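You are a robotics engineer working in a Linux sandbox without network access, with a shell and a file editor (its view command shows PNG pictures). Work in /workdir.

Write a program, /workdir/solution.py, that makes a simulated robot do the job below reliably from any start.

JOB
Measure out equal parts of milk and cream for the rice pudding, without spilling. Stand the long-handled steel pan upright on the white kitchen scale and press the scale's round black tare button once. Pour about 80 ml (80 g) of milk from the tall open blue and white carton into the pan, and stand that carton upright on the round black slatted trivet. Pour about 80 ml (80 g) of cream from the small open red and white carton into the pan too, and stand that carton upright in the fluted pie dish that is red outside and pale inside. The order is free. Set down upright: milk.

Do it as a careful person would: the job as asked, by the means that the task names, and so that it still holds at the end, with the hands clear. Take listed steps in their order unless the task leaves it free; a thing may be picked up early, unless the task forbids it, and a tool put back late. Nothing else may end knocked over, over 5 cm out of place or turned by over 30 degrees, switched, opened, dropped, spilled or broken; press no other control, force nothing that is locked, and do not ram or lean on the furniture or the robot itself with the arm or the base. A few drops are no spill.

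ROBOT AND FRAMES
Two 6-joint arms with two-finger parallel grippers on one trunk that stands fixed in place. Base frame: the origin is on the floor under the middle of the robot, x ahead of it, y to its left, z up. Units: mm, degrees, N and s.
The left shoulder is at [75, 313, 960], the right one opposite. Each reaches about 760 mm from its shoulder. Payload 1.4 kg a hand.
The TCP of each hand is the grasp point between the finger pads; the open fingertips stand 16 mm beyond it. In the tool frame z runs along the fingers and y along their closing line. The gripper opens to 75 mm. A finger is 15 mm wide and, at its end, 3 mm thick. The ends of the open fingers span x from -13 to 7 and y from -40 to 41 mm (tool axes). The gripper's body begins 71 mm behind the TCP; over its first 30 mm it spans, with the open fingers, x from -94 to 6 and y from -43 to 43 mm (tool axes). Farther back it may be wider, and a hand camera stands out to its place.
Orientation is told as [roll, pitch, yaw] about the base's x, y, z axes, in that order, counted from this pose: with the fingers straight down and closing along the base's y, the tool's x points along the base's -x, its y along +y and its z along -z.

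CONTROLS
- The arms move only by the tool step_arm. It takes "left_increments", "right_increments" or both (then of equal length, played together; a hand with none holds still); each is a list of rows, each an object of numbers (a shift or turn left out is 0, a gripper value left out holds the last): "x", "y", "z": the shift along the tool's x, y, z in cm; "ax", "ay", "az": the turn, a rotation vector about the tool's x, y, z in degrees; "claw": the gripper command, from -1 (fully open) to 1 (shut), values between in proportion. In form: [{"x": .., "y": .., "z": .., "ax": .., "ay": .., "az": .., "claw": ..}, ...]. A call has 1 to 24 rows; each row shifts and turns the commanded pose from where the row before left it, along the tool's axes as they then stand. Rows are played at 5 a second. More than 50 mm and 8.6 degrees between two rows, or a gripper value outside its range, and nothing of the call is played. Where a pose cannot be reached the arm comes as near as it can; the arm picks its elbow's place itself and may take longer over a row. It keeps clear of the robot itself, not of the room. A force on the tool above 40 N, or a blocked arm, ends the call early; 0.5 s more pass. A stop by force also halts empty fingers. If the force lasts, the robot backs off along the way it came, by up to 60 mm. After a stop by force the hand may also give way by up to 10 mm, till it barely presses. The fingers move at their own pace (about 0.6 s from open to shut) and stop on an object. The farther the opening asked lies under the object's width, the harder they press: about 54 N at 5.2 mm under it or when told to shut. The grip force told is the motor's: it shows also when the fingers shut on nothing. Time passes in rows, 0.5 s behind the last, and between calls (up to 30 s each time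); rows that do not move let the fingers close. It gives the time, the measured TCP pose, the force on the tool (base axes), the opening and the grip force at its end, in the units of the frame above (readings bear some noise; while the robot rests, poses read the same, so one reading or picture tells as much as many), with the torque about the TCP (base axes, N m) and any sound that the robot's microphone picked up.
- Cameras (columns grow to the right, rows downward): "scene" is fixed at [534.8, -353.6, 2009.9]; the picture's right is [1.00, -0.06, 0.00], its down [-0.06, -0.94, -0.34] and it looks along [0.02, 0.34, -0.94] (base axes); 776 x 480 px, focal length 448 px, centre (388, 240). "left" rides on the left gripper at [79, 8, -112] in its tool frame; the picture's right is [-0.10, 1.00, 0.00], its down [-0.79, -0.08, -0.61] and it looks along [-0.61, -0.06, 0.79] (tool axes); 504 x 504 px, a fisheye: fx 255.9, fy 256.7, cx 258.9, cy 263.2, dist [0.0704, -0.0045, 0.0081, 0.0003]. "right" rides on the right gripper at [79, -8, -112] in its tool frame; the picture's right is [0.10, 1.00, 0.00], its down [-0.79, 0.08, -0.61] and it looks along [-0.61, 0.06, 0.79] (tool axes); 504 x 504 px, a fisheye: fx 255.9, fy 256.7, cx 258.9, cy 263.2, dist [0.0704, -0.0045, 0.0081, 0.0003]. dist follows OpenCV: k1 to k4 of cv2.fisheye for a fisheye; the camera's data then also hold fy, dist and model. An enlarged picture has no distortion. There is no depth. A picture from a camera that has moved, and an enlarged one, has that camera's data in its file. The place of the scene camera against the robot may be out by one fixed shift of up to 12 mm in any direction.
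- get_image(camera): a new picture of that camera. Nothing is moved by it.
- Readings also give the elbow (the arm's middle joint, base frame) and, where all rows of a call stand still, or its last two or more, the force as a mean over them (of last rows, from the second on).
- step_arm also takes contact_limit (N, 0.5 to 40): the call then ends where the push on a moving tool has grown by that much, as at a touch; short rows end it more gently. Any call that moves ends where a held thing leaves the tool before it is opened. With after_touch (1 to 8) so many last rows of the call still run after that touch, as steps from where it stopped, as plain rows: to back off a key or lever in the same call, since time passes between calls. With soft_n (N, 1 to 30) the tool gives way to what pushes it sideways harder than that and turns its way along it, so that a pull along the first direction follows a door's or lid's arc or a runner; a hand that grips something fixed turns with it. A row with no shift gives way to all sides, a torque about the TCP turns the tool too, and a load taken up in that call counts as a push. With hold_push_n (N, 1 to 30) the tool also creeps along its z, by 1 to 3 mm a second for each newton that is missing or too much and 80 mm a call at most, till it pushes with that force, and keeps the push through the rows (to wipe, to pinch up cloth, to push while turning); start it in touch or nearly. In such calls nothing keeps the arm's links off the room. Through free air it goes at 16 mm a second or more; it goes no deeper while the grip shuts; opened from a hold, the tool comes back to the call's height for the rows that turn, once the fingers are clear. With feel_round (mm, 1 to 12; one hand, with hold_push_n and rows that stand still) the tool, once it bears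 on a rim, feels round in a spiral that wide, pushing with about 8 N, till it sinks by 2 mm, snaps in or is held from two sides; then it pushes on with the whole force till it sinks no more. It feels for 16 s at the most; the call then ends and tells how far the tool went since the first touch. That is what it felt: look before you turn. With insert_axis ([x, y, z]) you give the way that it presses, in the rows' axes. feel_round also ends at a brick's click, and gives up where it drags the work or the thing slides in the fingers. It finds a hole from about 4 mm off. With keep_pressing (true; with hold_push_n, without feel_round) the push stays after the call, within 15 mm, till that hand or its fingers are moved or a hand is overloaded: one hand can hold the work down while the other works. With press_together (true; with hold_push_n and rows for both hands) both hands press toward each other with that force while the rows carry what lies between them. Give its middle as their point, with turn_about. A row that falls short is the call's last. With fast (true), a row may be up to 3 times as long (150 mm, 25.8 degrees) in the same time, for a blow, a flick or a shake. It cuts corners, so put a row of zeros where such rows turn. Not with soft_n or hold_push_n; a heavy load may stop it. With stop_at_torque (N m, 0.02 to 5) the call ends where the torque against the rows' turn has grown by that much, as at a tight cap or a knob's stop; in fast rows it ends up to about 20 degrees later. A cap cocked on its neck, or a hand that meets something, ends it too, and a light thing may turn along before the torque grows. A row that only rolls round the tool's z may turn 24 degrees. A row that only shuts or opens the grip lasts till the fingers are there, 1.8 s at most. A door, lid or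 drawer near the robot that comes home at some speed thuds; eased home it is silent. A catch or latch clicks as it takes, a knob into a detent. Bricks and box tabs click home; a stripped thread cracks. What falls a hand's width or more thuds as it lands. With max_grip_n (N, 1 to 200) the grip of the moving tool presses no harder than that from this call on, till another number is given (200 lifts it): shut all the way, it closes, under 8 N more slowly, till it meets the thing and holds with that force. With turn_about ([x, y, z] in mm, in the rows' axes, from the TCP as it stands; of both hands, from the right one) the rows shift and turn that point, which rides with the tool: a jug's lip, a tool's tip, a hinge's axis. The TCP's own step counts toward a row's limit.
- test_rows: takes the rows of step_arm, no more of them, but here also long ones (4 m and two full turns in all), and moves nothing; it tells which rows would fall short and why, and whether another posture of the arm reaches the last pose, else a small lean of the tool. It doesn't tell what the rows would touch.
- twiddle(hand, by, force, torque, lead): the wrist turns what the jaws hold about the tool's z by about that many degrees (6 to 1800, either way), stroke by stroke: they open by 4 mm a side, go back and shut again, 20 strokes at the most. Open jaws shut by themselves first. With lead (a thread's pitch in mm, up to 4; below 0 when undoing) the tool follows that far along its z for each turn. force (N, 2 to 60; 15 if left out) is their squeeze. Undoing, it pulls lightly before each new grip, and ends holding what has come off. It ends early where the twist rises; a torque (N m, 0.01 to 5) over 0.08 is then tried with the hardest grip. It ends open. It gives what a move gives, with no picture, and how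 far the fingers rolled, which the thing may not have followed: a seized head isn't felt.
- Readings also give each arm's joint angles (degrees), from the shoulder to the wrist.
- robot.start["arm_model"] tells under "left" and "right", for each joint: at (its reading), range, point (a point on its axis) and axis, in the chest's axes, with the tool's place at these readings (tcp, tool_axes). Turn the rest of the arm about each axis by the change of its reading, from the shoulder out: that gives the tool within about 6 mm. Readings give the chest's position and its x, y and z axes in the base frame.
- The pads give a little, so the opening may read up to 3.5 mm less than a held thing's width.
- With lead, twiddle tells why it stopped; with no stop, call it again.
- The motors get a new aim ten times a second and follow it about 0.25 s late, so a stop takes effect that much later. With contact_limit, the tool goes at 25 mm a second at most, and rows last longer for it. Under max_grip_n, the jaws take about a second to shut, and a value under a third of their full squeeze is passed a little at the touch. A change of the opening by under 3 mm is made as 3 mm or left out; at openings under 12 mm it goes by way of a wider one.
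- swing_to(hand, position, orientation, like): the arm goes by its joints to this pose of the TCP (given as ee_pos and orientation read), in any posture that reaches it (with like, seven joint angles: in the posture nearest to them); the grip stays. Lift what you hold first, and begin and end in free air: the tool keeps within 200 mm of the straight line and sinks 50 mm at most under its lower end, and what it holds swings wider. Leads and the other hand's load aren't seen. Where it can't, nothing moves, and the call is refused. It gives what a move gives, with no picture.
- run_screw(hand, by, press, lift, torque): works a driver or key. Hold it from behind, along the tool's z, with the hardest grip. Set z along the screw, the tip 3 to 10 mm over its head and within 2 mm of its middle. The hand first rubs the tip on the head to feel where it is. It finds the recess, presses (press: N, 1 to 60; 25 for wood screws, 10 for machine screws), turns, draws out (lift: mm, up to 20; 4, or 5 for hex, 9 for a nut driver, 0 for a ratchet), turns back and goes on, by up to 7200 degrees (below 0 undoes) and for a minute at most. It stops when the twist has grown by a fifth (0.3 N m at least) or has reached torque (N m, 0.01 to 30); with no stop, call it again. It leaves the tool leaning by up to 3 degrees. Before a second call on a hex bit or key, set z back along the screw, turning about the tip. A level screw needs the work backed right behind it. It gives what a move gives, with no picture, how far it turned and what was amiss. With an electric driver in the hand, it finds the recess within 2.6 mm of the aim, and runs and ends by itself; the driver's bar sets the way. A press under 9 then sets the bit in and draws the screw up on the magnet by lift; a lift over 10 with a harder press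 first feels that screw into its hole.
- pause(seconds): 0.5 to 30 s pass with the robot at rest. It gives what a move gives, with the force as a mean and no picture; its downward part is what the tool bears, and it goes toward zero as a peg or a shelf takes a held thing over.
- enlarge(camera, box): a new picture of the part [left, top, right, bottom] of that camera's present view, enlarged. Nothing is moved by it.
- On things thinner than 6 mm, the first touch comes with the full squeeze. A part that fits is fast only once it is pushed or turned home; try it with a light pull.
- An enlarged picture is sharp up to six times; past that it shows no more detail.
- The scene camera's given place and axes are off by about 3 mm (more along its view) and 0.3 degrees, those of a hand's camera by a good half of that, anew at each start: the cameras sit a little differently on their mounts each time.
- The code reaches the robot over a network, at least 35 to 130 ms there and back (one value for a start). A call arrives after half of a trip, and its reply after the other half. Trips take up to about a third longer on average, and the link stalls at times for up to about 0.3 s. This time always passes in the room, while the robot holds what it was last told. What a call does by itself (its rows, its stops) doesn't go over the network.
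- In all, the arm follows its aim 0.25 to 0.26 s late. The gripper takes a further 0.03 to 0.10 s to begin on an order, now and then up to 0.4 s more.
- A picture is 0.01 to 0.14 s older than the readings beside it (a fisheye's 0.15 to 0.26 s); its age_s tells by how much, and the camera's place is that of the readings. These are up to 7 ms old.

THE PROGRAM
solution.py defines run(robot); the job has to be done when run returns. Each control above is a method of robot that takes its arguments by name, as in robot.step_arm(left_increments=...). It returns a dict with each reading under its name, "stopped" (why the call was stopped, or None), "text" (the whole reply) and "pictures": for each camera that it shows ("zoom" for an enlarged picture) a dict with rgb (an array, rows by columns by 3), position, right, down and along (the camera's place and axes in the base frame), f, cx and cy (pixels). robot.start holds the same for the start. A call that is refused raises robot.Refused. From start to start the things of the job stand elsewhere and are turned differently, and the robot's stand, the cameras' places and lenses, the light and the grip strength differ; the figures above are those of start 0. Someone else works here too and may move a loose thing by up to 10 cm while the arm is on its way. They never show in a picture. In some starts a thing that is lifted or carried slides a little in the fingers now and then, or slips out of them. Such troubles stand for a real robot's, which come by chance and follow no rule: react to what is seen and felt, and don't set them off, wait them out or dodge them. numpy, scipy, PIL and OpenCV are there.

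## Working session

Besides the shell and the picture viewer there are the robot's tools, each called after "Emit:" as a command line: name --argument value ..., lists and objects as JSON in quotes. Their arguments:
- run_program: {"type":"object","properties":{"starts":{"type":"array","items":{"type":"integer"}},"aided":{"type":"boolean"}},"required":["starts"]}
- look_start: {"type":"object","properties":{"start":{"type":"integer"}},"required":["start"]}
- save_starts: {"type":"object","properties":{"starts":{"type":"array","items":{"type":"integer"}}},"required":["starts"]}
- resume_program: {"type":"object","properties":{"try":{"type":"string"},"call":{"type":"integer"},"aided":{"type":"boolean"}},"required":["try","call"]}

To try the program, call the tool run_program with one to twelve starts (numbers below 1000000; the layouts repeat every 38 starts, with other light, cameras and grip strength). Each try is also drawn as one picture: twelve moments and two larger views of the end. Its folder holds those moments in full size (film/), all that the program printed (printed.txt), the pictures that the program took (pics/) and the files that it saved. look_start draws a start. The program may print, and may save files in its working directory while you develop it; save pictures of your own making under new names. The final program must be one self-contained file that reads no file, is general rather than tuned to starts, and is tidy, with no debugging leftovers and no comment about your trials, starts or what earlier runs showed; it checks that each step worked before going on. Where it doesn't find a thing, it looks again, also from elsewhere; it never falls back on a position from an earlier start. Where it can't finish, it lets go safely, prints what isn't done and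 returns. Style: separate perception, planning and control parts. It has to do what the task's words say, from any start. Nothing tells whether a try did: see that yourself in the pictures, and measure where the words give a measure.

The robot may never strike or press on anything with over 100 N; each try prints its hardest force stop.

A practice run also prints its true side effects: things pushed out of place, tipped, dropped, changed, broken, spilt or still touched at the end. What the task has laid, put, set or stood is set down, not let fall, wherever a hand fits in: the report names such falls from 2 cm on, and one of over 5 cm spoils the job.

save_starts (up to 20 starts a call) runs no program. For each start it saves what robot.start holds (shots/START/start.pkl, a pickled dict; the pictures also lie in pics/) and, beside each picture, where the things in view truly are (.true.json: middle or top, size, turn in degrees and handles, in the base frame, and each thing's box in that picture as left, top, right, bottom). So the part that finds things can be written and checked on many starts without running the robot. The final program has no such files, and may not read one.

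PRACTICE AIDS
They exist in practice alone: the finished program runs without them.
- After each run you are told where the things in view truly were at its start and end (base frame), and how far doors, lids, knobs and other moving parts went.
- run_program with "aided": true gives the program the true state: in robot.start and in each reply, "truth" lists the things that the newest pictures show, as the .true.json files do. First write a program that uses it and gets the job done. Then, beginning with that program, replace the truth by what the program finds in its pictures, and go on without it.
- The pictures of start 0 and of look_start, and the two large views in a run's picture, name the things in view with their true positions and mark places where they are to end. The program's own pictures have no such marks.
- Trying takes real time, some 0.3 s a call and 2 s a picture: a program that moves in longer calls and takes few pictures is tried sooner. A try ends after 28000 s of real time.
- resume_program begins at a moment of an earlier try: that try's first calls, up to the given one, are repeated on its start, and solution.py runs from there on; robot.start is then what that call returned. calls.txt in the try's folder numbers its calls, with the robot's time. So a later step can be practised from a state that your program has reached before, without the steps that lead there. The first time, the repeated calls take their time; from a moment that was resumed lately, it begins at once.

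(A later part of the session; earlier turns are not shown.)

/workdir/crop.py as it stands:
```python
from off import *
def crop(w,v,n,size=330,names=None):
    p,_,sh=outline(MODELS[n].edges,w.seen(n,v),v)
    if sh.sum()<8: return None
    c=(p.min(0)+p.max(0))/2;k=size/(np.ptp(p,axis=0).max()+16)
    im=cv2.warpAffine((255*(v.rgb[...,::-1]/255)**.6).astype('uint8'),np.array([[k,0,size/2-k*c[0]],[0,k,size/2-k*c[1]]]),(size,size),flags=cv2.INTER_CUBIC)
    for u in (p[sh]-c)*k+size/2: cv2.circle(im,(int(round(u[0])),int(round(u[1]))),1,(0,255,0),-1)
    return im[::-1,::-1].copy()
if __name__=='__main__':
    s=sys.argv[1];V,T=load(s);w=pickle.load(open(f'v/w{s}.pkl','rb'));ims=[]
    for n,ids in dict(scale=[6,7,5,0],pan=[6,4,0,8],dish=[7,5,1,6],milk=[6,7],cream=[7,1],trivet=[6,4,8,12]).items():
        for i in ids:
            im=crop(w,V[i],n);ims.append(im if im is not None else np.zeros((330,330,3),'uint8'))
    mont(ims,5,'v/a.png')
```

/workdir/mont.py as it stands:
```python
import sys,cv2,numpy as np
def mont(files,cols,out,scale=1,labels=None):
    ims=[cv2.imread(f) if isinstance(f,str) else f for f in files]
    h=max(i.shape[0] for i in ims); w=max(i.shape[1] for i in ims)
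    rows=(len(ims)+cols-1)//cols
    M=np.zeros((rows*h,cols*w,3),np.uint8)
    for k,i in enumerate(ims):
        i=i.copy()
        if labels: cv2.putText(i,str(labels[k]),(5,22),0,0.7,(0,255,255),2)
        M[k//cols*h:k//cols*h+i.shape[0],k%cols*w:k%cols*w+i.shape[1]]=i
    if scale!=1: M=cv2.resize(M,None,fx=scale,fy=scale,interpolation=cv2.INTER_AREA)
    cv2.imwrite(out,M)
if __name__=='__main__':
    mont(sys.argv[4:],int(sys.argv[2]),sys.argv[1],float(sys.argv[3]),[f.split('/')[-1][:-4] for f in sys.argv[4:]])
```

```bash
cd /workdir && cat src/e_planning.py && cat src/a_geometry.py | sed -n 1,203p
```

```text
# ---------------------------------------------------------------------------
# Planning
# ---------------------------------------------------------------------------

JOINT_MIN = np.array([-110.0, -75.0, 22.0, -82.0, 8.0, -116.0])
JOINT_MAX = np.array([110.0, 110.0, 165.0, 84.0, 172.0, 116.0])
OWN_GROUND = np.array([(-100.0, -580.0), (450.0, -580.0), (450.0, 580.0), (-100.0, 580.0)])
COLUMNS = np.array([(-20.0, 0.0, 90.0), (60.0, 300.0, 70.0), (60.0, -300.0, 70.0)])
TIGHT, ROOMY, ELBOW_ROOM, LIFT, STANDOFF, SAFE_LAG = 5.0, 30.0, 32.0, 45.0, 40.0, 60.0
TILTS = np.array([0.0, 18.0, 35.0, 50.0, 65.0, 80.0, 92.0, 102.0, 109.0, 116.0, 123.0, 130.0])
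CARTON_GRIPS = {"milk": ((115, 14), (115, 6), (130, 14), (130, 6), (115, 24), (130, 34)),
                "cream": ((78, 22), (86, 16), (70, 28), (94, 12), (100, 7), (86, 30), (62, 34))}
HOVER = {"counter": LIFT, "scale": 30.0, "trivet": 30.0, "dish": 62.0}


def footprints(world):
    """Points of the counter that the job's things show to be free of other things."""
    points = [carry(world.pose(name), MODELS[name].skin) for name in world.resting()]
    if "scale" in world.anchor:
        points.append(carry(world.pose("scale"), PLATFORM + [(250.0, -40.0, 0.0), (250.0, 40.0, 0.0)]))
    return np.vstack(points)[:, :2]


class Room:
    """All that one arm has to keep clear of.

    counter holds points whose hull lies on the counter and is free of unknown
    things; the arm stays between that and the robot. joints and gaps are the
    present readings of both arms.
    """

    def __init__(self, world, side, counter, joints, gaps, partner=None):
        frames = world.frames(other(side), joints[other(side)])
        self.world, self.side, self.neighbour = world, side, arm_balls(frames, gaps[other(side)])
        self.partner = partner or Room(world, other(side), counter, joints, gaps, self)
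        self.things = {name: frames[-1] @ world.pose(name) if name in world.holder else world.pose(name)
                       for name in world.anchor if world.holder.get(name) != side}
        self.counter, self.fence = ConvexHull(counter), ConvexHull(np.vstack([OWN_GROUND, counter])).equations

    def overhang(self, points):
        """How far points lie outside the known part of the counter."""
        return (points @ self.counter.equations[:, :2].T + self.counter.equations[:, 2]).max(-1)

    def balls(self, joints, gap, load=None):
        """The balls of the arm, after those of its load; a load is (name, pose in the tool's frame)."""
        frames = self.world.frames(self.side, joints)
        balls = arm_balls(frames, gap)
        if load:
            skin = np.pad(carry(load[1], MODELS[load[0]].skin), ((0, 0), (0, 1)))
            balls = np.concatenate([place_balls(frames[-1], skin), balls], -2)
        return balls

    def _clearance(self, joints, gap, load, touched):
        balls = self.balls(joints, gap, load)
        points, working = balls[..., :3], len(MODELS[load[0]].skin) if load else FINGER_BALLS
        fence = -(points[..., :2] @ self.fence[:, :2].T + self.fence[:, 2]).max(-1)
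        nearest = np.minimum(fence + 15.0, ball_distance(points, self.neighbour[COARSE_BALLS]) - ELBOW_ROOM)
        for x, y, radius in COLUMNS:
            nearest[:, :-6] = np.minimum(nearest[:, :-6], length(points[:, :-6, :2] - (x, y)) - radius)
        for name in ("counter", *self.things):
            if load and name == load[0]:
                continue
            gaps = points[..., 2] - COUNTER if name == "counter" else MODELS[name].distance(self.things[name], points)
            if name in touched:
                gaps[:, :working] = np.inf
            nearest = np.minimum(nearest, gaps)
        return (nearest - balls[..., 3]).min(-1)

    def measure(self, tools, gap, load=None, touched=(), whole=0):
        """Clearance in mm and the joints' slack in degrees at tool poses.

        The load, or else the fingers, may touch the things named in touched.
        With whole, paths whose first so many poses are not all in reach are skipped.
        """
        joints = self.world.joints(self.side, tools)
        slack = np.nan_to_num(np.minimum(joints - JOINT_MIN, JOINT_MAX - joints).min(-1), nan=-1.0)
        usable = slack > 0
        if whole:
            usable &= usable[..., :whole].all(-1, keepdims=True)
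        clearance, chosen = np.full(slack.shape, -999.0), joints[usable]
        if len(chosen):
            parts = np.array_split(chosen, len(chosen) // 400 + 1)
            clearance[usable] = np.concatenate([self._clearance(part, gap, load, touched) for part in parts])
        return clearance, slack

    def strain(self, tools, load):
        """A cost for poses at which a loaded tool hangs so far from its command that the arm may count as blocked."""
        joints = self.world.joints(self.side, tools)
        sag = WEIGHTS[load[0]] * give(self.side, joints, carry(load[1], MASS_CENTRES[load[0]])[0])
        lag = length((arm_frames(self.side, joints - sag)[-1] - tools)[..., :3, 3])
        return np.nan_to_num(((lag - SAFE_LAG).clip(0) / 2.5) ** 2)

    def cost(self, tools, gap, load=None, touched=(), whole=0):
        """How cramped and strained tool poses are; infinite where they are impossible."""
        clearance, slack = self.measure(tools, gap, load, touched, whole)
        possible, cost = clearance > TIGHT, np.full(slack.shape, np.inf)
        tools, clearance, slack = tools[possible], clearance[possible], slack[possible]
        elbow = np.minimum(np.nan_to_num(arm_joints(self.side, tools), nan=10.0), self.world.joints(self.side, tools))[:, 2]
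        cost[possible] = (((ROOMY - clearance).clip(0) / 8.0) ** 2 + ((15.0 - slack).clip(0) / 7.0) ** 2
                          + ((42.0 - elbow).clip(0) / 5.0) ** 2 + (self.strain(tools, load) if load else 0.0))
        return cost

    def display_lookouts(self):
        return Lookouts(self, carry(self.things["scale"], DISPLAY[None])[0], (28.0, 38.0, 48.0, 60.0), (10.0, -8.0))

    def facing(self, point):
        """The heading from this arm's shoulder to a point."""
        return heading(point[:2] - COLUMNS[1 + SIDES.index(self.side), :2])


class Lookouts:
    """Tool poses from which an arm's camera has a clear sight of a point.

    rises are the angles of the sight over the counter, and the tool points lower by one of two dips.
    """

    def __init__(self, room, target, rises, dips):
        azimuth, rise, distance, twist, dip = table(
            np.arange(-120.0, 121.0, 12.0), rises, (270.0, 330.0, 400.0, 470.0), (0.0, -25.0, 25.0), dips)
        eyes = target - distance[:, None] * hand_pose(yaw=azimuth, dip=rise)[:, :3, 2]
        tools = hand_pose(*eyes.T, azimuth + twist, (rise + dip).clip(max=75.0)) @ shift(*-LENS)
        costs = room.cost(tools, OPENING) + (distance / np.sin(np.radians(rise)) / 400.0) ** 2
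        chosen = np.arange(0, len(costs), 6) + costs.reshape(-1, 6).argmin(1)
        chosen = chosen[costs[chosen] < 9.0]
        self.tools, self.costs = tools[chosen], costs[chosen]
        self.rays = between(target, eyes[chosen], np.linspace(0.1, 1.0, 14))
        self.balls = room.balls(room.world.joints(room.side, self.tools), OPENING)[:, COARSE_BALLS]
        self.sight = np.full(len(chosen), np.inf)
        for name, pose in room.things.items():
            if len(chosen) and MODELS[name].distance(pose, target[None])[0] > 10.0:
                self.sight = np.minimum(self.sight, MODELS[name].distance(pose, self.rays).min(0) + 15.0)

    def rank(self, screens, neighbours):
        """The cost of the best lookout, and the good ones in order, given balls that hide and balls to keep off."""
        if not len(self.tools):
            return np.inf, []
        screens, neighbours = (balls.reshape(-1, 4)[::2] for balls in (screens, neighbours))
        sight = np.minimum(self.sight, ball_distance(self.rays, screens).min(0))
        costs = self.costs + np.where(sight > 20.0, ((50.0 - sight).clip(0) / 10.0) ** 2, np.inf)
        balls = self.balls[np.isfinite(costs)]
        gaps = (ball_distance(balls[..., :3], neighbours) - balls[..., 3]).min(1)
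        costs[np.isfinite(costs)] += np.where(gaps > 50.0, ((75.0 - gaps).clip(0) / 12.0) ** 2, np.inf)
        chosen = []
        for k in costs.argsort()[:np.isfinite(costs).sum()]:
            if len(chosen) < 4 and all(length(self.rays[3, k] - self.rays[3, j]) > 25.0 for j in chosen):
                chosen.append(k)
        return costs.min(), list(self.tools[chosen])


SWEEP = np.array([1.0, 1.0, 1.0, 3.0, 3.0, 2.0])


def span(start, end):
    """The length of a move between hand states, with turns counted by their sweep."""
    return length((end - start) * SWEEP)


def shortest_chain(states, tolls, passable):
    """The numbers of the states on the cheapest way from the first to the second, or None.

    A link is only tested once it lies on the cheapest way.
    """
    count = len(states)
    spans, near = cKDTree(states * SWEEP).query(states * SWEEP, min(count, 18))
    firsts = np.repeat(np.arange(count), near.shape[1])
    links = csr_matrix((spans.ravel() * (tolls[firsts] + tolls[near.ravel()]), (firsts, near.ravel())), (count, count))
    links, tested = links.maximum(links.T), {}
    for _ in range(300):
        costs, before = dijkstra(links, indices=0, return_predecessors=True)
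        if costs[1] > 1e6:
            break
        chain = [1]
        while chain[0]:
            chain.insert(0, before[chain[0]])
        for a, b in set(zip(chain, chain[1:])) - set(tested):
            tested[a, b] = passable(states[a], states[b])
            if not tested[a, b]:
                links[a, b] = links[b, a] = 1e7
        if all(tested[link] for link in zip(chain, chain[1:])):
            return chain
    return None


def tighten(states, price, passable, nudges):
    """Make a way cheaper by dropping and nudging its inner states."""
    states = list(states)
    for turn_number, nudge in enumerate(nudges):
        if len(states) > 2:
            k = 1 + turn_number % (len(states) - 2)
            before, state, after = states[k - 1:k + 2]
            now = price(before, state) + price(state, after)
            if price(before, after) < now + 40.0 and passable(before, after):
                del states[k]
            elif (price(before, state + nudge) + price(state + nudge, after) < now
                  and passable(before, state + nudge) and passable(state + nudge, after)):
                states[k] = state + nudge
    return np.array(states)


def route(room, start, goal, gap, load, random):
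    """Hand states from one tool pose to another, joined by straight moves through free room.

    A load is kept low and over the counter where that is possible.
    """
    ends = np.array([hand_state(start), hand_state(goal)])
    spare = room.measure(np.array([start, goal]), gap, load)[0].clip(-100.0) - 3.0
    wide = np.array([190.0, 190.0, 30.0, 40.0, 0.0 if load else 20.0, 0.0])

    def free(states):
        allowed = (spare + 0.2 * length(states[:, None, :3] - ends[:, :3])).min(1).clip(max=margin)
        return room.measure(hand_pose(*states.T), gap, load)[0] >= allowed

    def passable(a, b):
        return free(between(a, b, np.linspace(0.0, 1.0, int(span(a, b) / 14.0) + 3)[1:])).all()

    def tolls(states):
        if not load:
            return np.ones(len(states))
        tools, rise = hand_pose(*states.T), states[:, 2] - ends[:, 2].max()
        overhang = room.overhang((tools @ load[1])[:, :2, 3])
        return 1.0 + rise.clip(0) / 40.0 + (overhang.clip(0) / 20.0) ** 2 + room.strain(tools, load) / 5.0

    def price(a, b):
        return span(a, b) * tolls(between(a, b, np.linspace(0.0, 1.0, 9))).mean()

    for margin, count in ((ROOMY - 4.0, 2500), (20.0, 7000), (13.0, 12000)):
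        if passable(*ends):
            return ends
        states = random.uniform(ends.min(0) - wide, ends.max(0) + wide, (count, 6))
        states[:, 2] += (150.0 if load else 220.0) * random.random(count) ** 2
        nearby = np.repeat(ends, 100, 0) + random.normal(0.0, 0.2, (200, 6)) * wide + (0, 0, 25, 0, 0, 0)
        states = np.vstack([nearby, states])
        states = np.vstack([ends, states[free(states)]])
        chain = shortest_chain(states, tolls(states), passable)
        if chain:
            return tighten(states[chain], price, passable, random.normal(0.0, 0.12, (400 if load else 60, 6)) * wide)
    raise Setback(f"the {room.side} arm finds no free way")


def grips(name, faces=4):
    """Tool poses in a thing's frame that hold it, and how unwelcome each is.

    The pan is pinched at its rim, away from its handle and its lip. A carton
    is taken by two faces.
    """
    if name == "pan":
        place, hand, dip = table(np.r_[45:226:10, 315], (-1.0, 1.0), (22.0, 27.0, 35.0))
        poses = (turn("z", place + 90.0 * hand) @ shift(5.5, -62.8 * hand, 61.0)
                 @ turn("x", 10.0 * hand) @ hand_pose(dip=dip))
        return poses, abs(dip - 27.0) / 3.0
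    face, k = table(90.0 * np.arange(faces), np.arange(len(CARTON_GRIPS[name])))
    height, dip = np.array(CARTON_GRIPS[name], float)[k].T
    return turn("z", face) @ hand_pose(-4.0, 0.0, height, dip=dip), 0.25 * k


def opening(name):
    return 34.0 if name == "pan" else OPENING


def ways_out(name, held):
    """Shifts in a gripping tool's frame that just take its open fingers clear of the thing."""
    grip = inverse(held)
    if name == "pan":
        return [42.0 * held[:3, 2]]
    back = -UP * (MODELS[name].width / 2 + 28.0) / length(grip[:2, 2])
    return [back] if name == "milk" else [back, held[:3, 2] * (MODELS[name].lip[2] + 24.0 - grip[2, 3])]


def drawn_back(tool, way, beyond):
    """A gripping tool drawn back along a way out, and farther by so many mm."""
    return tool @ shift(*np.multiply.outer(way, 1.0 + np.asarray(beyond) / length(way)))


def plan_way_out(room, name, pose, held, beyond):
    """The cost of the best way out from a grip on a thing that stands at a pose, and that way."""
    things, ways = room.things, ways_out(name, held)
    room.things = {**things, name: pose}
    tools = [drawn_back(pose @ inverse(held), way, (-length(way), 0.0, beyond)) for way in ways]
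    costs = room.cost(np.array(tools), opening(name), None, (name,), 3).max(1) + 0.5 * np.arange(len(ways))
    room.things = things
    return costs.min(), ways[costs.argmin()]


def handling_cost(room, name, poses, held, stand=None):
    """The cost of leaving a thing at each pose on a stand or, with no stand, of taking it from there."""
    touched = ("counter", stand) if stand else ("counter", *room.things)
    tools = shift(z=np.array([0.0, HOVER.get(stand, LIFT)])) @ (poses @ inverse(held))[:, None]
    cost = room.cost(tools, MODELS[name].width, (name, held), touched, 2).max(1)
    for k in np.flatnonzero(np.isfinite(cost)):
        cost[k] = max(cost[k], plan_way_out(room, name, poses[k], held, 20.0 if stand else STANDOFF)[0])
    return cost


def plan_stand(room, name, held, stand):
    """The cost of standing a held thing on its stand, and its pose there in the stand's frame."""
    base = room.things[stand]
    facing = room.facing(base[:3, 3]) - heading(base[:3, 0])
    if stand == "scale":
        yaw, offset = table(np.arange(-70.0, 71.0, 7.0), (0.0, 12.0, 24.0))
        poses = shift(*PLATFORM) @ turn("z", facing) @ shift(-offset) @ turn("z", yaw - facing)
        unwelcome = (yaw / 22.0) ** 2 + (offset / 10.0) ** 2
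    else:
        offsets, height = ((0.0, 20.0, 35.0, 50.0), DISH_FLOOR) if stand == "dish" else ((0.0, 12.0, 24.0), TRIVET_TOP)
        azimuth, offset = table(facing + np.arange(-75.0, 76.0, 12.5), offsets)
        poses = turn("z", azimuth) @ shift(-offset, 0.0, height) @ turn("z", -heading(inverse(held)[:3, 2]))
        unwelcome = 3.0 * (offset / offsets[-1]) ** 2
    costs = unwelcome + handling_cost(room, name, base @ poses, held, stand)
    return costs.min(), poses[costs.argmin()]


def pouring(name, pan, way, tilts):
    """Poses of a carton tilted over the pan; way is (heading of the pour, the carton's spin, lip's height)."""
    model, (direction, spin, height) = MODELS[name], way
    attitude, angle = turn("z", direction) @ turn("y", tilts), np.radians(tilts)
    lowest = model.lip[2] * np.cos(angle) + (0.55 * model.width - model.lip[0]) * np.sin(angle)
    z = np.maximum(PAN_HEIGHT + height + np.interp(tilts, (50.0, 70.0, 90.0), (42.0, 14.0, 0.0)), lowest + LIFT - 10.0)
    before = np.interp(tilts, (0.0, 50.0, 90.0), (135.0, 32.0, 18.0))
    lip = shift(*pan[:3, 3]) @ turn("z", direction) @ shift(-before, 0.0, z) @ turn("z", -direction)
    return lip @ attitude @ shift(*-model.lip) @ turn("z", spin)


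def plan_pour(room, name, held):
    """The best way to pour from a held carton as cost, way, greatest tilt and the poses for the watching hand."""
    model, pan, load = MODELS[name], room.things["pan"], (name, held)
    direction, twist, height = table(np.arange(0.0, 360.0, 12.0), (-90, -75, -60, -40, 40, 60, 75, 90),
                                     (40.0, 52.0, 66.0, 82.0))
    ways = np.c_[direction, twist - heading(inverse(held)[:3, 2]), height]
    cartons = pouring(name, pan, ways.T[:, :, None], TILTS)
    tools = cartons @ inverse(held)
    costs = room.cost(tools, model.width, load, (), np.sum(TILTS < 105.0))
    likely = np.isfinite(costs[:, 0])
    lips = (cartons[likely] @ turn("z", -ways[likely, 1:2]) @ shift(*model.lip))[..., None, :3, 3]
    stream = carry(inverse(tools[likely]), lips - np.outer(np.arange(0.0, 120.0, 8.0), UP))
    dry = ball_distance(stream, hand_balls(model.width)).min(-1) + np.interp(TILTS, (50.0, 80.0), (20.0, 0.0))
    costs[likely] += np.where(dry > 5.0, ((20.0 - dry).clip(0) / 6.0) ** 2, np.inf)
    left_inside = model.width / 2000.0 * (model.width / 2 - 11.0) ** 2 / np.tan(np.radians((TILTS - 90.0).clip(0.1)))
    costs = np.maximum.accumulate(costs, axis=1) + np.where(TILTS > 100.0, (left_inside / 16.0) ** 2, np.inf)
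    costs += ((height[:, None] - 40.0) / 16.0) ** 2
    best = np.inf, None, None, None
    for k in costs.min(1).argsort():
        if costs[k].min() + 1.0 >= best[0]:
            break
        last = costs[k].argmin()
        sweep = room.balls(room.world.joints(room.side, tools[k, :last + 1]), model.width, load)
        watching, lookouts = room.partner.display_lookouts.rank(sweep[3:], sweep)
        best = min(best, (costs[k, last] + watching, ways[k], TILTS[last], lookouts), key=lambda entry: entry[0])
    return best


def onward_cost(room, name, held, stand, pour):
    """The cost of what is to be done with a held thing."""
    cost = plan_stand(room, name, held, stand)[0] if stand in room.things else 0.0
    if pour and np.isfinite(cost):
        cost += plan_pour(room, name, held)[0]
    return cost


def plan_grip(first, name, stand, pour):
    """The cost, arm and grip that best serve to take a thing, pour from it if need be and stand it."""
    (poses, unwelcome), best = grips(name), (np.inf, None, None)
    for room in (first, first.partner):
        costs = unwelcome + [handling_cost(room, name, room.things[name][None], inverse(grip))[0] for grip in poses]
        for k in costs.argsort():
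            if costs[k] < best[0]:
                cost = costs[k] + onward_cost(room, name, inverse(poses[k]), stand, pour)
                best = min(best, (cost, room.side, poses[k]), key=lambda entry: entry[0])
    return best


def plan_spot(room, name, held, stand=None, pour=False):
    """The cost of leaving a held thing on a free spot from where it can be taken better, and its pose there."""
    x, y = table(*map(np.arange, room.counter.min_bound, room.counter.max_bound, (35.0, 35.0)))
    free = room.overhang(np.c_[x, y]) < -25.0
    for rival in set(room.things) - {name}:
        free &= MODELS[rival].distance(room.things[rival], np.c_[x, y, np.full(len(x), COUNTER + 9.0)]) > 55.0
    spot, yaw = table(np.flatnonzero(free), np.arange(0.0, 360.0, 15.0))
    poses = shift(x[spot], y[spot], COUNTER) @ turn("z", yaw)
    costs = handling_cost(room, name, poses, held, "counter")
    costs += length(poses[:, :2, 3] - room.partner.things[name][:2, 3]) / 100.0
    poses, costs = poses[np.isfinite(costs)], costs[np.isfinite(costs)]
    if stand and len(poses):
        options = [(unwelcome + onward_cost(taker, name, inverse(grip), stand, pour), taker, grip)
                   for taker in (room, room.partner) for grip, unwelcome in zip(*grips(name, faces=1))]
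        onward, taker, grip = min(options, key=lambda entry: entry[0])
        ways = turn("z", np.arange(0.0, 360.0, MODELS[name].symmetry)) @ grip
        costs += onward + np.min([handling_cost(taker, name, poses, inverse(way)) for way in ways], 0)
    return (costs.min(), poses[costs.argmin()]) if len(poses) else (np.inf, None)


def over_button(scale, press, heights):
    """Tool poses over the tare button: straight up at first, then back along the fingers."""
    return shift(z=np.minimum(heights, 14.0)) @ scale @ press @ shift(z=np.minimum(14.0 - heights, 0.0))


def plan_press(room):
    """The cost of pressing the tare button, and the tool's pose for it in the scale's frame."""
    scale = room.things["scale"]
    yaw, dip = table(np.arange(-90.0, 91.0, 10.0), (32.0, 40.0, 48.0, 55.0, 62.0))
    poses = hand_pose(*BUTTON, yaw, dip) @ shift(*-FINGERTIP)
    tools = over_button(scale, poses[:, None], np.array([0.0, 14.0, 40.0, 80.0]))
    costs = room.cost(tools, 0.0, None, ("counter", "scale")).max(1) + ((dip - 55.0) / 10.0) ** 2
    costs += (wrap(yaw + heading(scale[:3, 0]) - room.facing(scale[:3, 3])) / 30.0) ** 2
    return costs.min(), poses[costs.argmin()]
"""Measure milk and cream into a pan on a kitchen scale.

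Units are mm, degrees, N and g. A pose is a 4 x 4 matrix, or a stack of them.
The parts are: geometry, models of the things, perception, planning, control
and the job itself.
"""
import collections
import contextlib
import functools
import itertools

import cv2
import numpy as np
from scipy.optimize import least_squares
from scipy.sparse import csr_matrix
from scipy.sparse.csgraph import dijkstra
from scipy.spatial import ConvexHull, cKDTree
from scipy.spatial.distance import cdist
from scipy.spatial.transform import Rotation


class Trouble(Exception):
    """A step of the job cannot be done."""


class Setback(Trouble):
    """A step has gone wrong in a way that another try may put right."""


class Lost(Setback):
    """The thing that is named is not where it was thought to be."""


# ---------------------------------------------------------------------------
# Geometry
# ---------------------------------------------------------------------------

SIDES = ("left", "right")
UP = np.array([0.0, 0.0, 1.0])
COUNTER = 900.0
UPPER_ARM, FOREARM, WRIST = 264.0, (245.0, 60.0), 74.0
STIFFNESS = np.array([80.0, 80.0, 80.0, 10.0, 10.0, 10.0])  # N m for each radian that a joint gives
OPENING = 75.0


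def other(side):
    return SIDES[1 - SIDES.index(side)]


def table(*axes):
    """All combinations of the given values, as one array for each."""
    return [part.ravel() for part in np.meshgrid(*axes, indexing="ij")]


def shift(x=0.0, y=0.0, z=0.0):
    offset = np.stack(np.broadcast_arrays(x, y, z), -1)
    pose = np.tile(np.eye(4), offset.shape[:-1] + (1, 1))
    pose[..., :3, 3] = offset
    return pose


def turn(axis, degrees):
    """Rotation about the axis "x", "y" or "z"."""
    angle = np.radians(degrees)
    i, j = {"x": (1, 2), "y": (2, 0), "z": (0, 1)}[axis]
    pose = np.tile(np.eye(4), np.shape(angle) + (1, 1))
    pose[..., i, i] = pose[..., j, j] = np.cos(angle)
    pose[..., j, i] = np.sin(angle)
    pose[..., i, j] = -np.sin(angle)
    return pose


def to_pose(vector):
    """Pose from a position and a rotation vector."""
    pose = shift(*vector[:3])
    pose[:3, :3] = cv2.Rodrigues(np.radians(vector[3:6]))[0]
    return pose


def to_vector(pose):
    return np.r_[pose[:3, 3], Rotation.from_matrix(pose[:3, :3]).as_rotvec(degrees=True)]


def inverse(pose):
    return np.linalg.inv(pose)


def carry(pose, points):
    """Points given in the frame of a pose, in the frame outside it."""
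    return points @ np.swapaxes(pose[..., :3, :3], -1, -2) + pose[..., None, :3, 3]


def length(vectors):
    return np.sqrt(np.sum(np.square(vectors), -1))


def heading(vector):
    return np.degrees(np.arctan2(vector[..., 1], vector[..., 0]))


def wrap(degrees):
    return (degrees + 180.0) % 360.0 - 180.0


def lean(pose):
    return np.degrees(np.arccos(np.clip(pose[..., 2, 2], -1, 1)))


def upright(pose, height):
    """A pose set straight, with its foot at a height."""
    return shift(*pose[:2, 3], height) @ turn("z", heading(pose[:3, 0]))


def between(start, end, parts):
    return start + np.multiply.outer(parts, end - start)


LEVEL_TOOL = turn("y", 90.0)
WRIST_TO_TCP = shift(44.0, 0.0, 166.3)
LENS, FINGERTIP = np.array([79.0, 0.0, -112.0]), np.array([4.0, 0.0, 16.0])


def hand_pose(x=0.0, y=0.0, z=0.0, yaw=0.0, dip=0.0, roll=0.0):
    """The tool at a place, heading for yaw and pointing down by dip."""
    return shift(x, y, z) @ turn("z", yaw) @ turn("y", dip) @ turn("x", roll) @ LEVEL_TOOL


def hand_state(tool):
    """The six values from which hand_pose makes a tool pose."""
    attitude = Rotation.from_matrix((tool @ LEVEL_TOOL.T)[:3, :3])
    return np.r_[tool[:3, 3], attitude.as_euler("ZYX", degrees=True)]


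def arm_frames(side, joints):
    """Shoulder, elbow, forearm end, wrist and tool frames, by the readings."""
    sign = -1.0 if side == "left" else 1.0
    q = np.moveaxis(np.asarray(joints, float), -1, 0)
    shoulder = shift(60.0, -300.0 * sign, 960.0) @ turn("z", sign * q[0]) @ shift(20.0)
    elbow = shoulder @ turn("y", q[1]) @ shift(z=UPPER_ARM) @ turn("y", q[2] - 90.0)
    forearm = elbow @ shift(FOREARM[0], 0.0, FOREARM[1]) @ turn("y", q[3])
    wrist = forearm @ shift(WRIST) @ turn("z", sign * (90.0 - q[4])) @ turn("x", sign * q[5])
    return shoulder, elbow, forearm, wrist, wrist @ LEVEL_TOOL @ WRIST_TO_TCP


def arm_joints(side, tool):
    """Joint angles for tool poses, NaN where they are out of reach."""
    sign = -1.0 if side == "left" else 1.0
    wrist = shift(-60.0, 300.0 * sign, -960.0) @ tool @ inverse(LEVEL_TOOL @ WRIST_TO_TCP)
    swing = heading(wrist[..., :3, 3])
    m = turn("z", -swing) @ wrist
    pitch = np.arctan2(-m[..., 2, 0], m[..., 0, 0])
    yaw = np.degrees(np.arcsin(np.clip(m[..., 1, 0], -1, 1)))
    roll = np.degrees(np.arctan2(-m[..., 1, 2], m[..., 1, 1]))
    out = m[..., 0, 3] - 20.0 - WRIST * np.cos(pitch)
    up = m[..., 2, 3] + WRIST * np.sin(pitch)
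    lower = np.hypot(*FOREARM)
    cosine = (out ** 2 + up ** 2 - UPPER_ARM ** 2 - lower ** 2) / (2 * UPPER_ARM * lower)
    bend = np.arccos(np.where(abs(cosine) <= 1, cosine, np.nan))
    q2 = np.degrees(np.arctan2(out, up) - np.arctan2(lower * np.sin(bend), UPPER_ARM + lower * cosine))
    q3 = np.degrees(bend + np.arctan2(FOREARM[1], FOREARM[0]))
    q4 = wrap(np.degrees(pitch) - q2 - q3 + 90.0)
    return np.stack([sign * swing, q2, q3, q4, 90.0 - sign * yaw, sign * roll], -1)


def give(side, joints, point):
    """The degrees by which the joints give under each newton of weight at a point in the tool's frame."""
    nudged = arm_frames(side, joints[..., None, :] + 0.01 * np.eye(7, 6))[-1]
    heights = carry(nudged, point[None])[..., 0, 2] / 1000.0
    return np.degrees((heights[..., 6:] - heights[..., :6]) / np.radians(0.01) / STIFFNESS)


FINGER_BALLS = 32
COARSE_BALLS = np.r_[0:32:4, 15, 31:54]


def hand_balls(gap):
    """Balls as rows of middle and radius that cover the gripper, its fingers first."""
    finger = []
    for z, count in ((12.0, 2), (0.0, 3), (-14.0, 3), (-30.0, 4), (-50.0, 4)):
        radius = 5.6 - 0.1 * z
        finger += [(x, gap / 2 + radius - 1, z, radius) for x in np.linspace(7 - radius, z - 28 + radius, count)]
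    body = [(x, y, -85.0, 18.0) for x in (-78.0, -44.0, -10.0) for y in (-28.0, 0.0, 28.0)]
    rest = [(-44, 0, -122, 35), (-44, 0, -166, 42), (10, 0, -120, 16), (45, 0, -120, 14), (79, 0, -120, 21)]
    return np.vstack([finger, np.multiply(finger, (1, -1, 1, 1)), body, rest])


def place_balls(pose, balls):
    middles = carry(pose, balls[:, :3])
    return np.concatenate([middles, np.broadcast_to(balls[:, 3:], middles.shape[:-1] + (1,))], -1)


def arm_balls(frames, gap):
    """Balls that cover an arm with the given frames, from the fingers to the elbow."""
    _, elbow, forearm, _, tool = frames
    links = np.array([(x, 0, FOREARM[1], 36) for x in (200, 160, 120, 80, 40)] + [(0, 0, 10, 55)], float)
    return np.concatenate([place_balls(tool, hand_balls(gap)),
                           place_balls(forearm, np.array([(0.0, 0, 0, 45), (WRIST, 0, 25, 42)])),
                           place_balls(elbow, links)], -2)


def ball_distance(points, balls):
    """Distance from points to the nearest of some balls."""
    return (cdist(points.reshape(-1, 3), balls[:, :3]) - balls[:, 3]).min(1).reshape(points.shape[:-1])
```

```bash
cd /workdir && W=220 ./lg.sh 028_start131 140 172; cat lg.sh; cat g6.py; cat devsol.py; ls dev
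```

```text
140 191.9 look dis 89:113 mil 130:116 cre 59:105 sca 157:104 pan 159:103 tri 97:82 
144 198.3 look dis 57:112 mil 140:96 cre 59:108 sca 106:100 pan 125:101 tri 68:110 Dtri[-1.5 -1.7 -0.2 0 0 -0.1]
145 201.1 go left [3.6 0.8 -1.6 0.1 0.5 0 ] gap75
147 203.1 trim left off [0.7 0.4 1.8] bias [0 -0.2 0.1 -0.1 0 0.1] F0.0
150 204.2 look dis 52:114 mil 122:101 cre 59:106 sca 96:105 pan 120:93 tri 52:111 Dtri[-1.8 0.9 -0.1 0 0 -0.2] Dl[-0.6 -1.3 -1 ]
151 205.9 go left [-0.5 1.2 -0.3 0.1 -0.2 -0 ] gap75
153 207.9 trim left off [-0.4 -1.2 1 ] bias [0.2 -0.2 -0.2 0.5 0.2 0.3] F0.0
156 209.0 look dis 53:114 mil 120:111 cre 59:105 sca 94:100 pan 119:91 tri 50:114 
157 210.7 go left [4.2 -0.2 -1.3 0 1 0 ] gap75
158 213.3 go left [-3.8 4 -0.6 -1 -0.5 -0.2] gap75
163 217.8 bear left off [1.1 2.3 5.5] F2.0
164 220.0 go left [0.3 1.3 0.1 -0.1 0.4 0.3] gap70
165 221.0 trim left off [0.3 0.4 1.6] bias [0.2 -0.2 0.1 0.3 0.2 0.3] F2.3
168 222.1 look PRI 0:100 dis 53:114 cre 59:113 sca 76:103 pan 125:92 tri 27:117 held[601 124 940|-1 l0.3] F2.3 gap70.1
168 222.1 POUR milk [264 60.2 66 ] 130.0
168 222.1 route right (292 -255 1174|13 51 3) (516 -158 1134|59 30 0)
172 227.7 look PRI 0:100 dis 29:67/71/18/18/18/18/18 cre 0:0 sca 98:95 pan 167:92 tri 22:98 held[602 124 941|-1 l0.3] F2.3 gap70.1
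#!/bin/bash
# lg.sh run from to : brief log
awk -v a=${2:-0} -v b=${3:-9999} '$1>=a && $1<=b' /workdir/runs/$1/log.txt | grep -v -e '  tilt ' -e ' gap left\| gap right' | sed -e 's/ cpu[0-9.]*$//' -e 's/  */ /g' -e 's/\. / /g' -e 's/\[ /[/g' -e 's/ -\?0 -\?0 -\?0 \?\]/]/g' | cut -c1-${W:-230}
import glob,re,json,sys,os
from sol import *
rows=[]
for d in sorted(glob.glob('runs/019_start*')+glob.glob('runs/023_start*')+glob.glob('runs/024_start*')+glob.glob('runs/028_start*')):
    n=int(d.split('start')[1]);lay=n%38
    ts=sum([json.load(open(f'shots/{lay}/pics/000_{c}.true.json'))['things'] for c in('scene','left','right')],[])
    L=open(d+'/log.txt').read().split('\n')
    for name,tn in (('milk','milk carton'),('cream','heavy cream carton')):
        yaw=[t for t in ts if t['name']==tn][0];yaw=yaw.get('turn',yaw.get('yaw',yaw.get('turned')))
        i=[k for k,l in enumerate(L) if 'TAKE '+name in l]
        if not i: continue
        i=i[0];g=L[i+1];end=[k for k,l in enumerate(L) if k>i and ('LEAVE '+name in l or 'Lost' in l or 'END' in l)][0]
        gap0=[float(l.split()[-1]) for l in L[i:end] if re.search(r'gap (left|right) 0.0 ',l)]
        gaps=[float(x) for l in L[i:end+12] if ' held[' in l for x in re.findall(r' gap([\d.]+)',l)]
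        k=[k for k in range(i,end) if re.search(r'gap (left|right) 0.0 ',L[k])]
        if not k: continue
        r=[l for l in L[i:k[0]] if 'route' in l][-1];hy=float(r.split('|')[-1].split()[0])
        rows.append((name,round(abs(wrap(2*(hy-yaw))/2)),d[5:],g.split('(')[-1],gap0,gaps))
for r in sorted(rows,key=lambda r:(r[0],r[1]>45,r[4])): print(*r)
import sys; sys.path.insert(0,'/workdir/dev')
import wrap
def run(robot): wrap.run(robot)
__pycache__
blk.py
blk2.py
cam.py
fake.py
fit0.py
kin.py
mod0.py
mot.py
mot2.py
mot3.py
sol015.py
survey0.py
wrap.py
```

```bash
cd /workdir && cat dev/wrap.py && cat lk.py && ls runs/028_start131 runs/028_start131/looks | head -100
```

```text
"""dev wrapper: logs to log.txt, pickles looks and job snapshots"""
import sys,os,time,pickle,traceback,copy
sys.path.insert(0,'/workdir')
import numpy as np,cv2
import importlib
sol=importlib.import_module(os.environ.get('SOL','sol'))
from sol import *
from off import truth_pose,TN
np.set_printoptions(precision=1,suppress=True,linewidth=220)
S=type('S',(),dict(n=0,t=0,truth=[],f=None,job=None,k=0,fits=[]))()
def log(*a):
    print('%3d %5.1f'%(S.n,S.t),*a,file=S.f,flush=True)
class Rob:
    def __init__(s,r): s.r=r;s.start=r.start;s.Refused=r.Refused
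    def __getattr__(s,k):
        f=getattr(s.r,k)
        def g(**kw):
            rep=f(**kw);S.n+=1;S.t=rep.get('time',S.t)
            if rep.get('truth') and k=='get_image': S.truth=rep['truth']+S.truth[:40]
            if rep.get('stopped'): log('STOPPED',rep['stopped'],rep['text'][:400])
            t=rep.get('text','')
            for l in t.split('\n'):
                if 'sound' in l.lower() or 'heard' in l.lower(): log('SOUND',l[:200])
            if k=='step_arm' and not rep.get('stopped') and any(x in t for x in('out of reach','short','slid','slip','left the')): log('TEXT',t[:300].replace('\n',' / '))
            S.last=rep
            return rep
        return g
def pack(v):
    d=dict(v.__dict__);d['_maps']={};d['rgb']=cv2.imencode('.png',v.rgb.astype('uint8'),[cv2.IMWRITE_PNG_COMPRESSION,1])[1];return d
def unpack(d):
    v=sol.View.__new__(sol.View);v.__dict__.update(d);v.rgb=cv2.imdecode(d['rgb'],1);return v
def wstate(w): return dict(mean=w.mean.copy(),covariance=w.covariance.copy(),anchor=dict(w.anchor),holder=dict(w.holder))
def unworld(d):
    w=sol.World();w.__dict__.update(copy.deepcopy(d));return w
def hook(obj,name,before=None,after=None):
    f=getattr(obj,name)
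    def g(*a,**k):
        if before: before(*a,**k)
        r=f(*a,**k)
        if after: after(r,*a,**k)
        return r
    setattr(obj,name,g)
def ps(P): return '[%.0f %.0f %.0f|%.0f l%.1f]'%(*P[:3,3],heading(P[:3,0]),lean(P))
def hs(P): return '(%.0f %.0f %.0f|%.0f %.0f %.0f)'%tuple(hand_state(P))
def install():
    cv2.setNumThreads(1)
    os.makedirs('looks',exist_ok=True)
    J,B=sol.Job,sol.Body
    def views_after(r,b):
        S.views=r;S.vn=S.n
        pickle.dump(dict(w=wstate(b.world),v=[pack(v) for v in r],truth=S.truth,t=S.t),open('looks/%03d.pkl'%S.n,'wb'))
    hook(B,'views',after=views_after)
    def cu(r,b,*a):
        if r is not None: pickle.dump(dict(w=wstate(b.world),v=[pack(r)],t=S.t),open('looks/%03dz.pkl'%S.n,'wb'))
    hook(B,'close_up',after=cu)
    hook(sol,'align',after=lambda r,w,n,v,*a:S.fits.append((n,r[1],r[2])))
    def printed(r,w,n,*a): S.fits.append(('PRINT',0,float(r)))
    hook(sol,'follow_print',after=printed)
    def fits():
        o='';last=None
        for n,c,s in S.fits:
            o+=(' %s %d:'%(n[:3],c) if n!=last else '/')+'%.0f'%(100*s);last=n
        S.fits=[];return o
    look=J.look
    def look2(j,*a,**k):
        w=j.world;S.fits=[];w0=w.copy();t0=time.process_time()
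        try: return look(j,*a,**k)
        finally:
            o=''
            for n in w.anchor:
                if n not in w0.anchor: continue
                d=to_vector(inverse(w0.pose(n))@w.pose(n))
                if length(d[:3])>2 or length(d[3:] if MODELS[n].symmetry else d[3:5])>1.5: o+=' D%s%s'%(n[:3],d)
            for h in SIDES:
                q=j.body.arms[h].joints;d=w.tool(h,q)[:3,3]-w0.tool(h,q)[:3,3]
                if length(d)>1.5: o+=' D%s%s'%(h[0],d)
            for n,h in w.holder.items():
                P=w.tool(h,j.body.arms[h].joints)@w.pose(n);T=truth_pose(n,S.truth);t=[t for t in S.truth if t['name']==TN[n]]
                o+=' held'+ps(P)+' F%.1f gap%.1f'%(j.body.arms[h].force,j.body.arms[h].gap)+(' true tilt %s'%t[0].get('tilt') if t else '')
            log('  look',fits(),o,'cpu%.1f'%(time.process_time()-t0))
    J.look=look2
    def snap(j):
        d={k:v for k,v in j.__dict__.items() if k not in('world','body','views')};d['views']=[pack(v) for v in j.views]
        pickle.dump(dict(job=d,w=wstate(j.world),arms=j.body.arms,lenses={h:pack(v) for h,v in j.body.lenses.items()}),open('looks/%03ds.pkl'%S.n,'wb'))
    hook(J,'step',before=snap)
    def surveyed(r,j):
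        w=j.world;log('survey',fits())
        for h in SIDES: log(' ',h,w.part(h)[:9])
        log(' ',*[n+ps(w.pose(n))+(ps(truth_pose(n,S.truth)) if truth_pose(n,S.truth) is not None else '') for n in w.anchor])
    hook(J,'survey',after=surveyed)
    import fcntl,ctypes,gc
    def lock(*a): S.lock=open('/tmp/survey%d.lock'%(os.getpid()%2),'w');fcntl.flock(S.lock,fcntl.LOCK_EX)
    def unlock(*a): gc.collect();ctypes.CDLL('libc.so.6').malloc_trim(0);S.lock.close()
    hook(sol,'calibrate',before=lock);hook(J,'survey',after=unlock)
    for n in('take','tare','find','park','let_go'): hook(J,n,before=lambda j,*a,n=n,**k:log(n.upper(),*[x for x in a if isinstance(x,str)]))
    hook(J,'need',before=lambda j,n:n in j.seen|j.checked or log('  NEED',n))
    hook(J,'find',after=lambda r,j,*a:log('  found',fits()))
    hook(J,'leave',before=lambda j,n,s,p:log('LEAVE',n,s,ps(p())))
    hook(J,'pour',before=lambda j,n,w,l,*a:log('POUR',n,w,l))
    hook(J,'weigh',after=lambda r,j,*a:log('  weigh',r))
    hook(sol,'route',after=lambda r,room,*a:log('  route',room.side,*['(%.0f %.0f %.0f|%.0f %.0f %.0f)'%tuple(x) for x in r]))
    hook(sol,'plan_grip',after=lambda r,*a:log('  grip %.1f'%r[0],r[1],hs(r[2]) if r[1] else ''))
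    for n in('plan_pour','plan_stand','plan_spot'): pass
    hook(B,'set_gap',after=lambda r,b,h,g,*a,**k:log('  gap',h,g,b.arms[h].gap) if g==0 else None)
    def trimmed(r,b,h,*a,**k):
        A=b.arms[h];log('  trim',h,'off',b.world.tool(h,A.joints)[:3,3]-b.tool(h)[:3,3],'bias',A.bias,'F%.1f'%A.force)
    hook(B,'trim',after=trimmed)
    def borne(r,b,h,*a,**k):
        A=b.arms[h];log('  bear',h,'off',b.world.tool(h,A.joints)[:3,3]-b.tool(h)[:3,3],'F%.1f'%A.force)
    hook(B,'bear',after=borne)
    def gone(r,b,h,t,speed=sol.NEAR_SPEED):
        if speed<=sol.NEAR_SPEED: log('  go',h,to_vector(inverse(b.tool(h))@b.world.tool(h,b.arms[h].joints)),'gap%.0f'%b.arms[h].gap)
    hook(B,'go',after=gone)
    hook(sol.Doser,'step',after=lambda r,d,t,*a:log('    tilt %.1f g %s rate %.1f step %.2f'%(t,d.grams,d.rate,r)))
    oi=sol.Setback.__init__
    def init(s,*a): log('!!!',type(s).__name__,*a);Exception.__init__(s,*a)
    sol.Setback.__init__=init
    hook(J,'__init__',after=lambda r,j,*a:setattr(S,'job',j))
def run(robot,resume=None):
    S.f=open('log.txt','w');install();t0=time.process_time()
    r=Rob(robot)
    if resume:
        d=pickle.load(open(resume,'rb'));S.n=int(resume.split('/')[-1][:3])
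        def init(j,robot):
            j.world=unworld(d['w']);j.__dict__.update(d['job']);j.views=[unpack(v) for v in j.views];b=j.body=sol.Body.__new__(sol.Body)
            b.robot,b.world,b.time,b.arms=robot,j.world,0,d['arms'];b.lenses={h:unpack(v) for h,v in d['lenses'].items()};S.job=j
        sol.Job.__init__=init;sol.Job.survey=lambda j:None
    try: sol.run(r)
    except Exception:
        log(traceback.format_exc());print(traceback.format_exc()[-600:])
    log('END cpu %.0f'%(time.process_time()-t0),S.job.poured)
"""look at recorded looks"""
import sys;sys.path.insert(0,'/workdir/dev')
from wrap import *
from off import draw
from crop import crop
from mont import mont
import glob
def get(run,n):
    f=glob.glob(f'/workdir/runs/{run}/looks/{n}.pkl')[0];d=pickle.load(open(f,'rb'))
    return unworld(d['w']),[unpack(v) for v in d['v']],d.get('truth')
def looks(run): return sorted(f.split('/')[-1][:-4] for f in glob.glob(f'/workdir/runs/{run}/looks/???.pkl'))
if __name__=='__main__':
    run=sys.argv[1];ims=[]
    for a in sys.argv[2:]:
        n,*rest=a.split(':');w,V,T=get(run,n)
        for v in V:
            if rest and rest[0] and v.side[0] not in rest[0]: continue
            if len(rest)>1:
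                im=crop(w,v,rest[1],400)
                if im is None: continue
            else: im=draw(w,v,list(w.anchor))[::-1,::-1].copy()
            cv2.putText(im,n+v.side[0],(5,20),0,.6,(0,255,255),2);ims.append(im)
    mont(ims,min(len(ims),3),'v/a.png')
runs/028_start131:
calls.txt
film
film.png
log.txt
looks
pics
printed.txt
solution.py

runs/028_start131/looks:
000s.pkl
007.pkl
011.pkl
015.pkl
019.pkl
023.pkl
027.pkl
031.pkl
031s.pkl
036.pkl
042.pkl
048.pkl
054.pkl
062.pkl
062s.pkl
066.pkl
070.pkl
074.pkl
078.pkl
084.pkl
093.pkl
097.pkl
101.pkl
102s.pkl
107.pkl
108z.pkl
114.pkl
120.pkl
130.pkl
131s.pkl
131z.pkl
135.pkl
140.pkl
144.pkl
150.pkl
156.pkl
162.pkl
168.pkl
168s.pkl
172.pkl
173z.pkl
177.pkl
182.pkl
184z.pkl
186z.pkl
188z.pkl
190z.pkl
192z.pkl
194z.pkl
196z.pkl
198z.pkl
200z.pkl
202z.pkl
204z.pkl
206z.pkl
208z.pkl
210z.pkl
212z.pkl
214z.pkl
216z.pkl
218z.pkl
220z.pkl
222z.pkl
224z.pkl
226z.pkl
228z.pkl
230z.pkl
232z.pkl
234z.pkl
236z.pkl
238z.pkl
240z.pkl
242z.pkl
244z.pkl
246z.pkl
248z.pkl
250z.pkl
252z.pkl
254z.pkl
256z.pkl
258z.pkl
260z.pkl
262z.pkl
264z.pkl
266z.pkl
268z.pkl
270z.pkl
272z.pkl
274z.pkl
```

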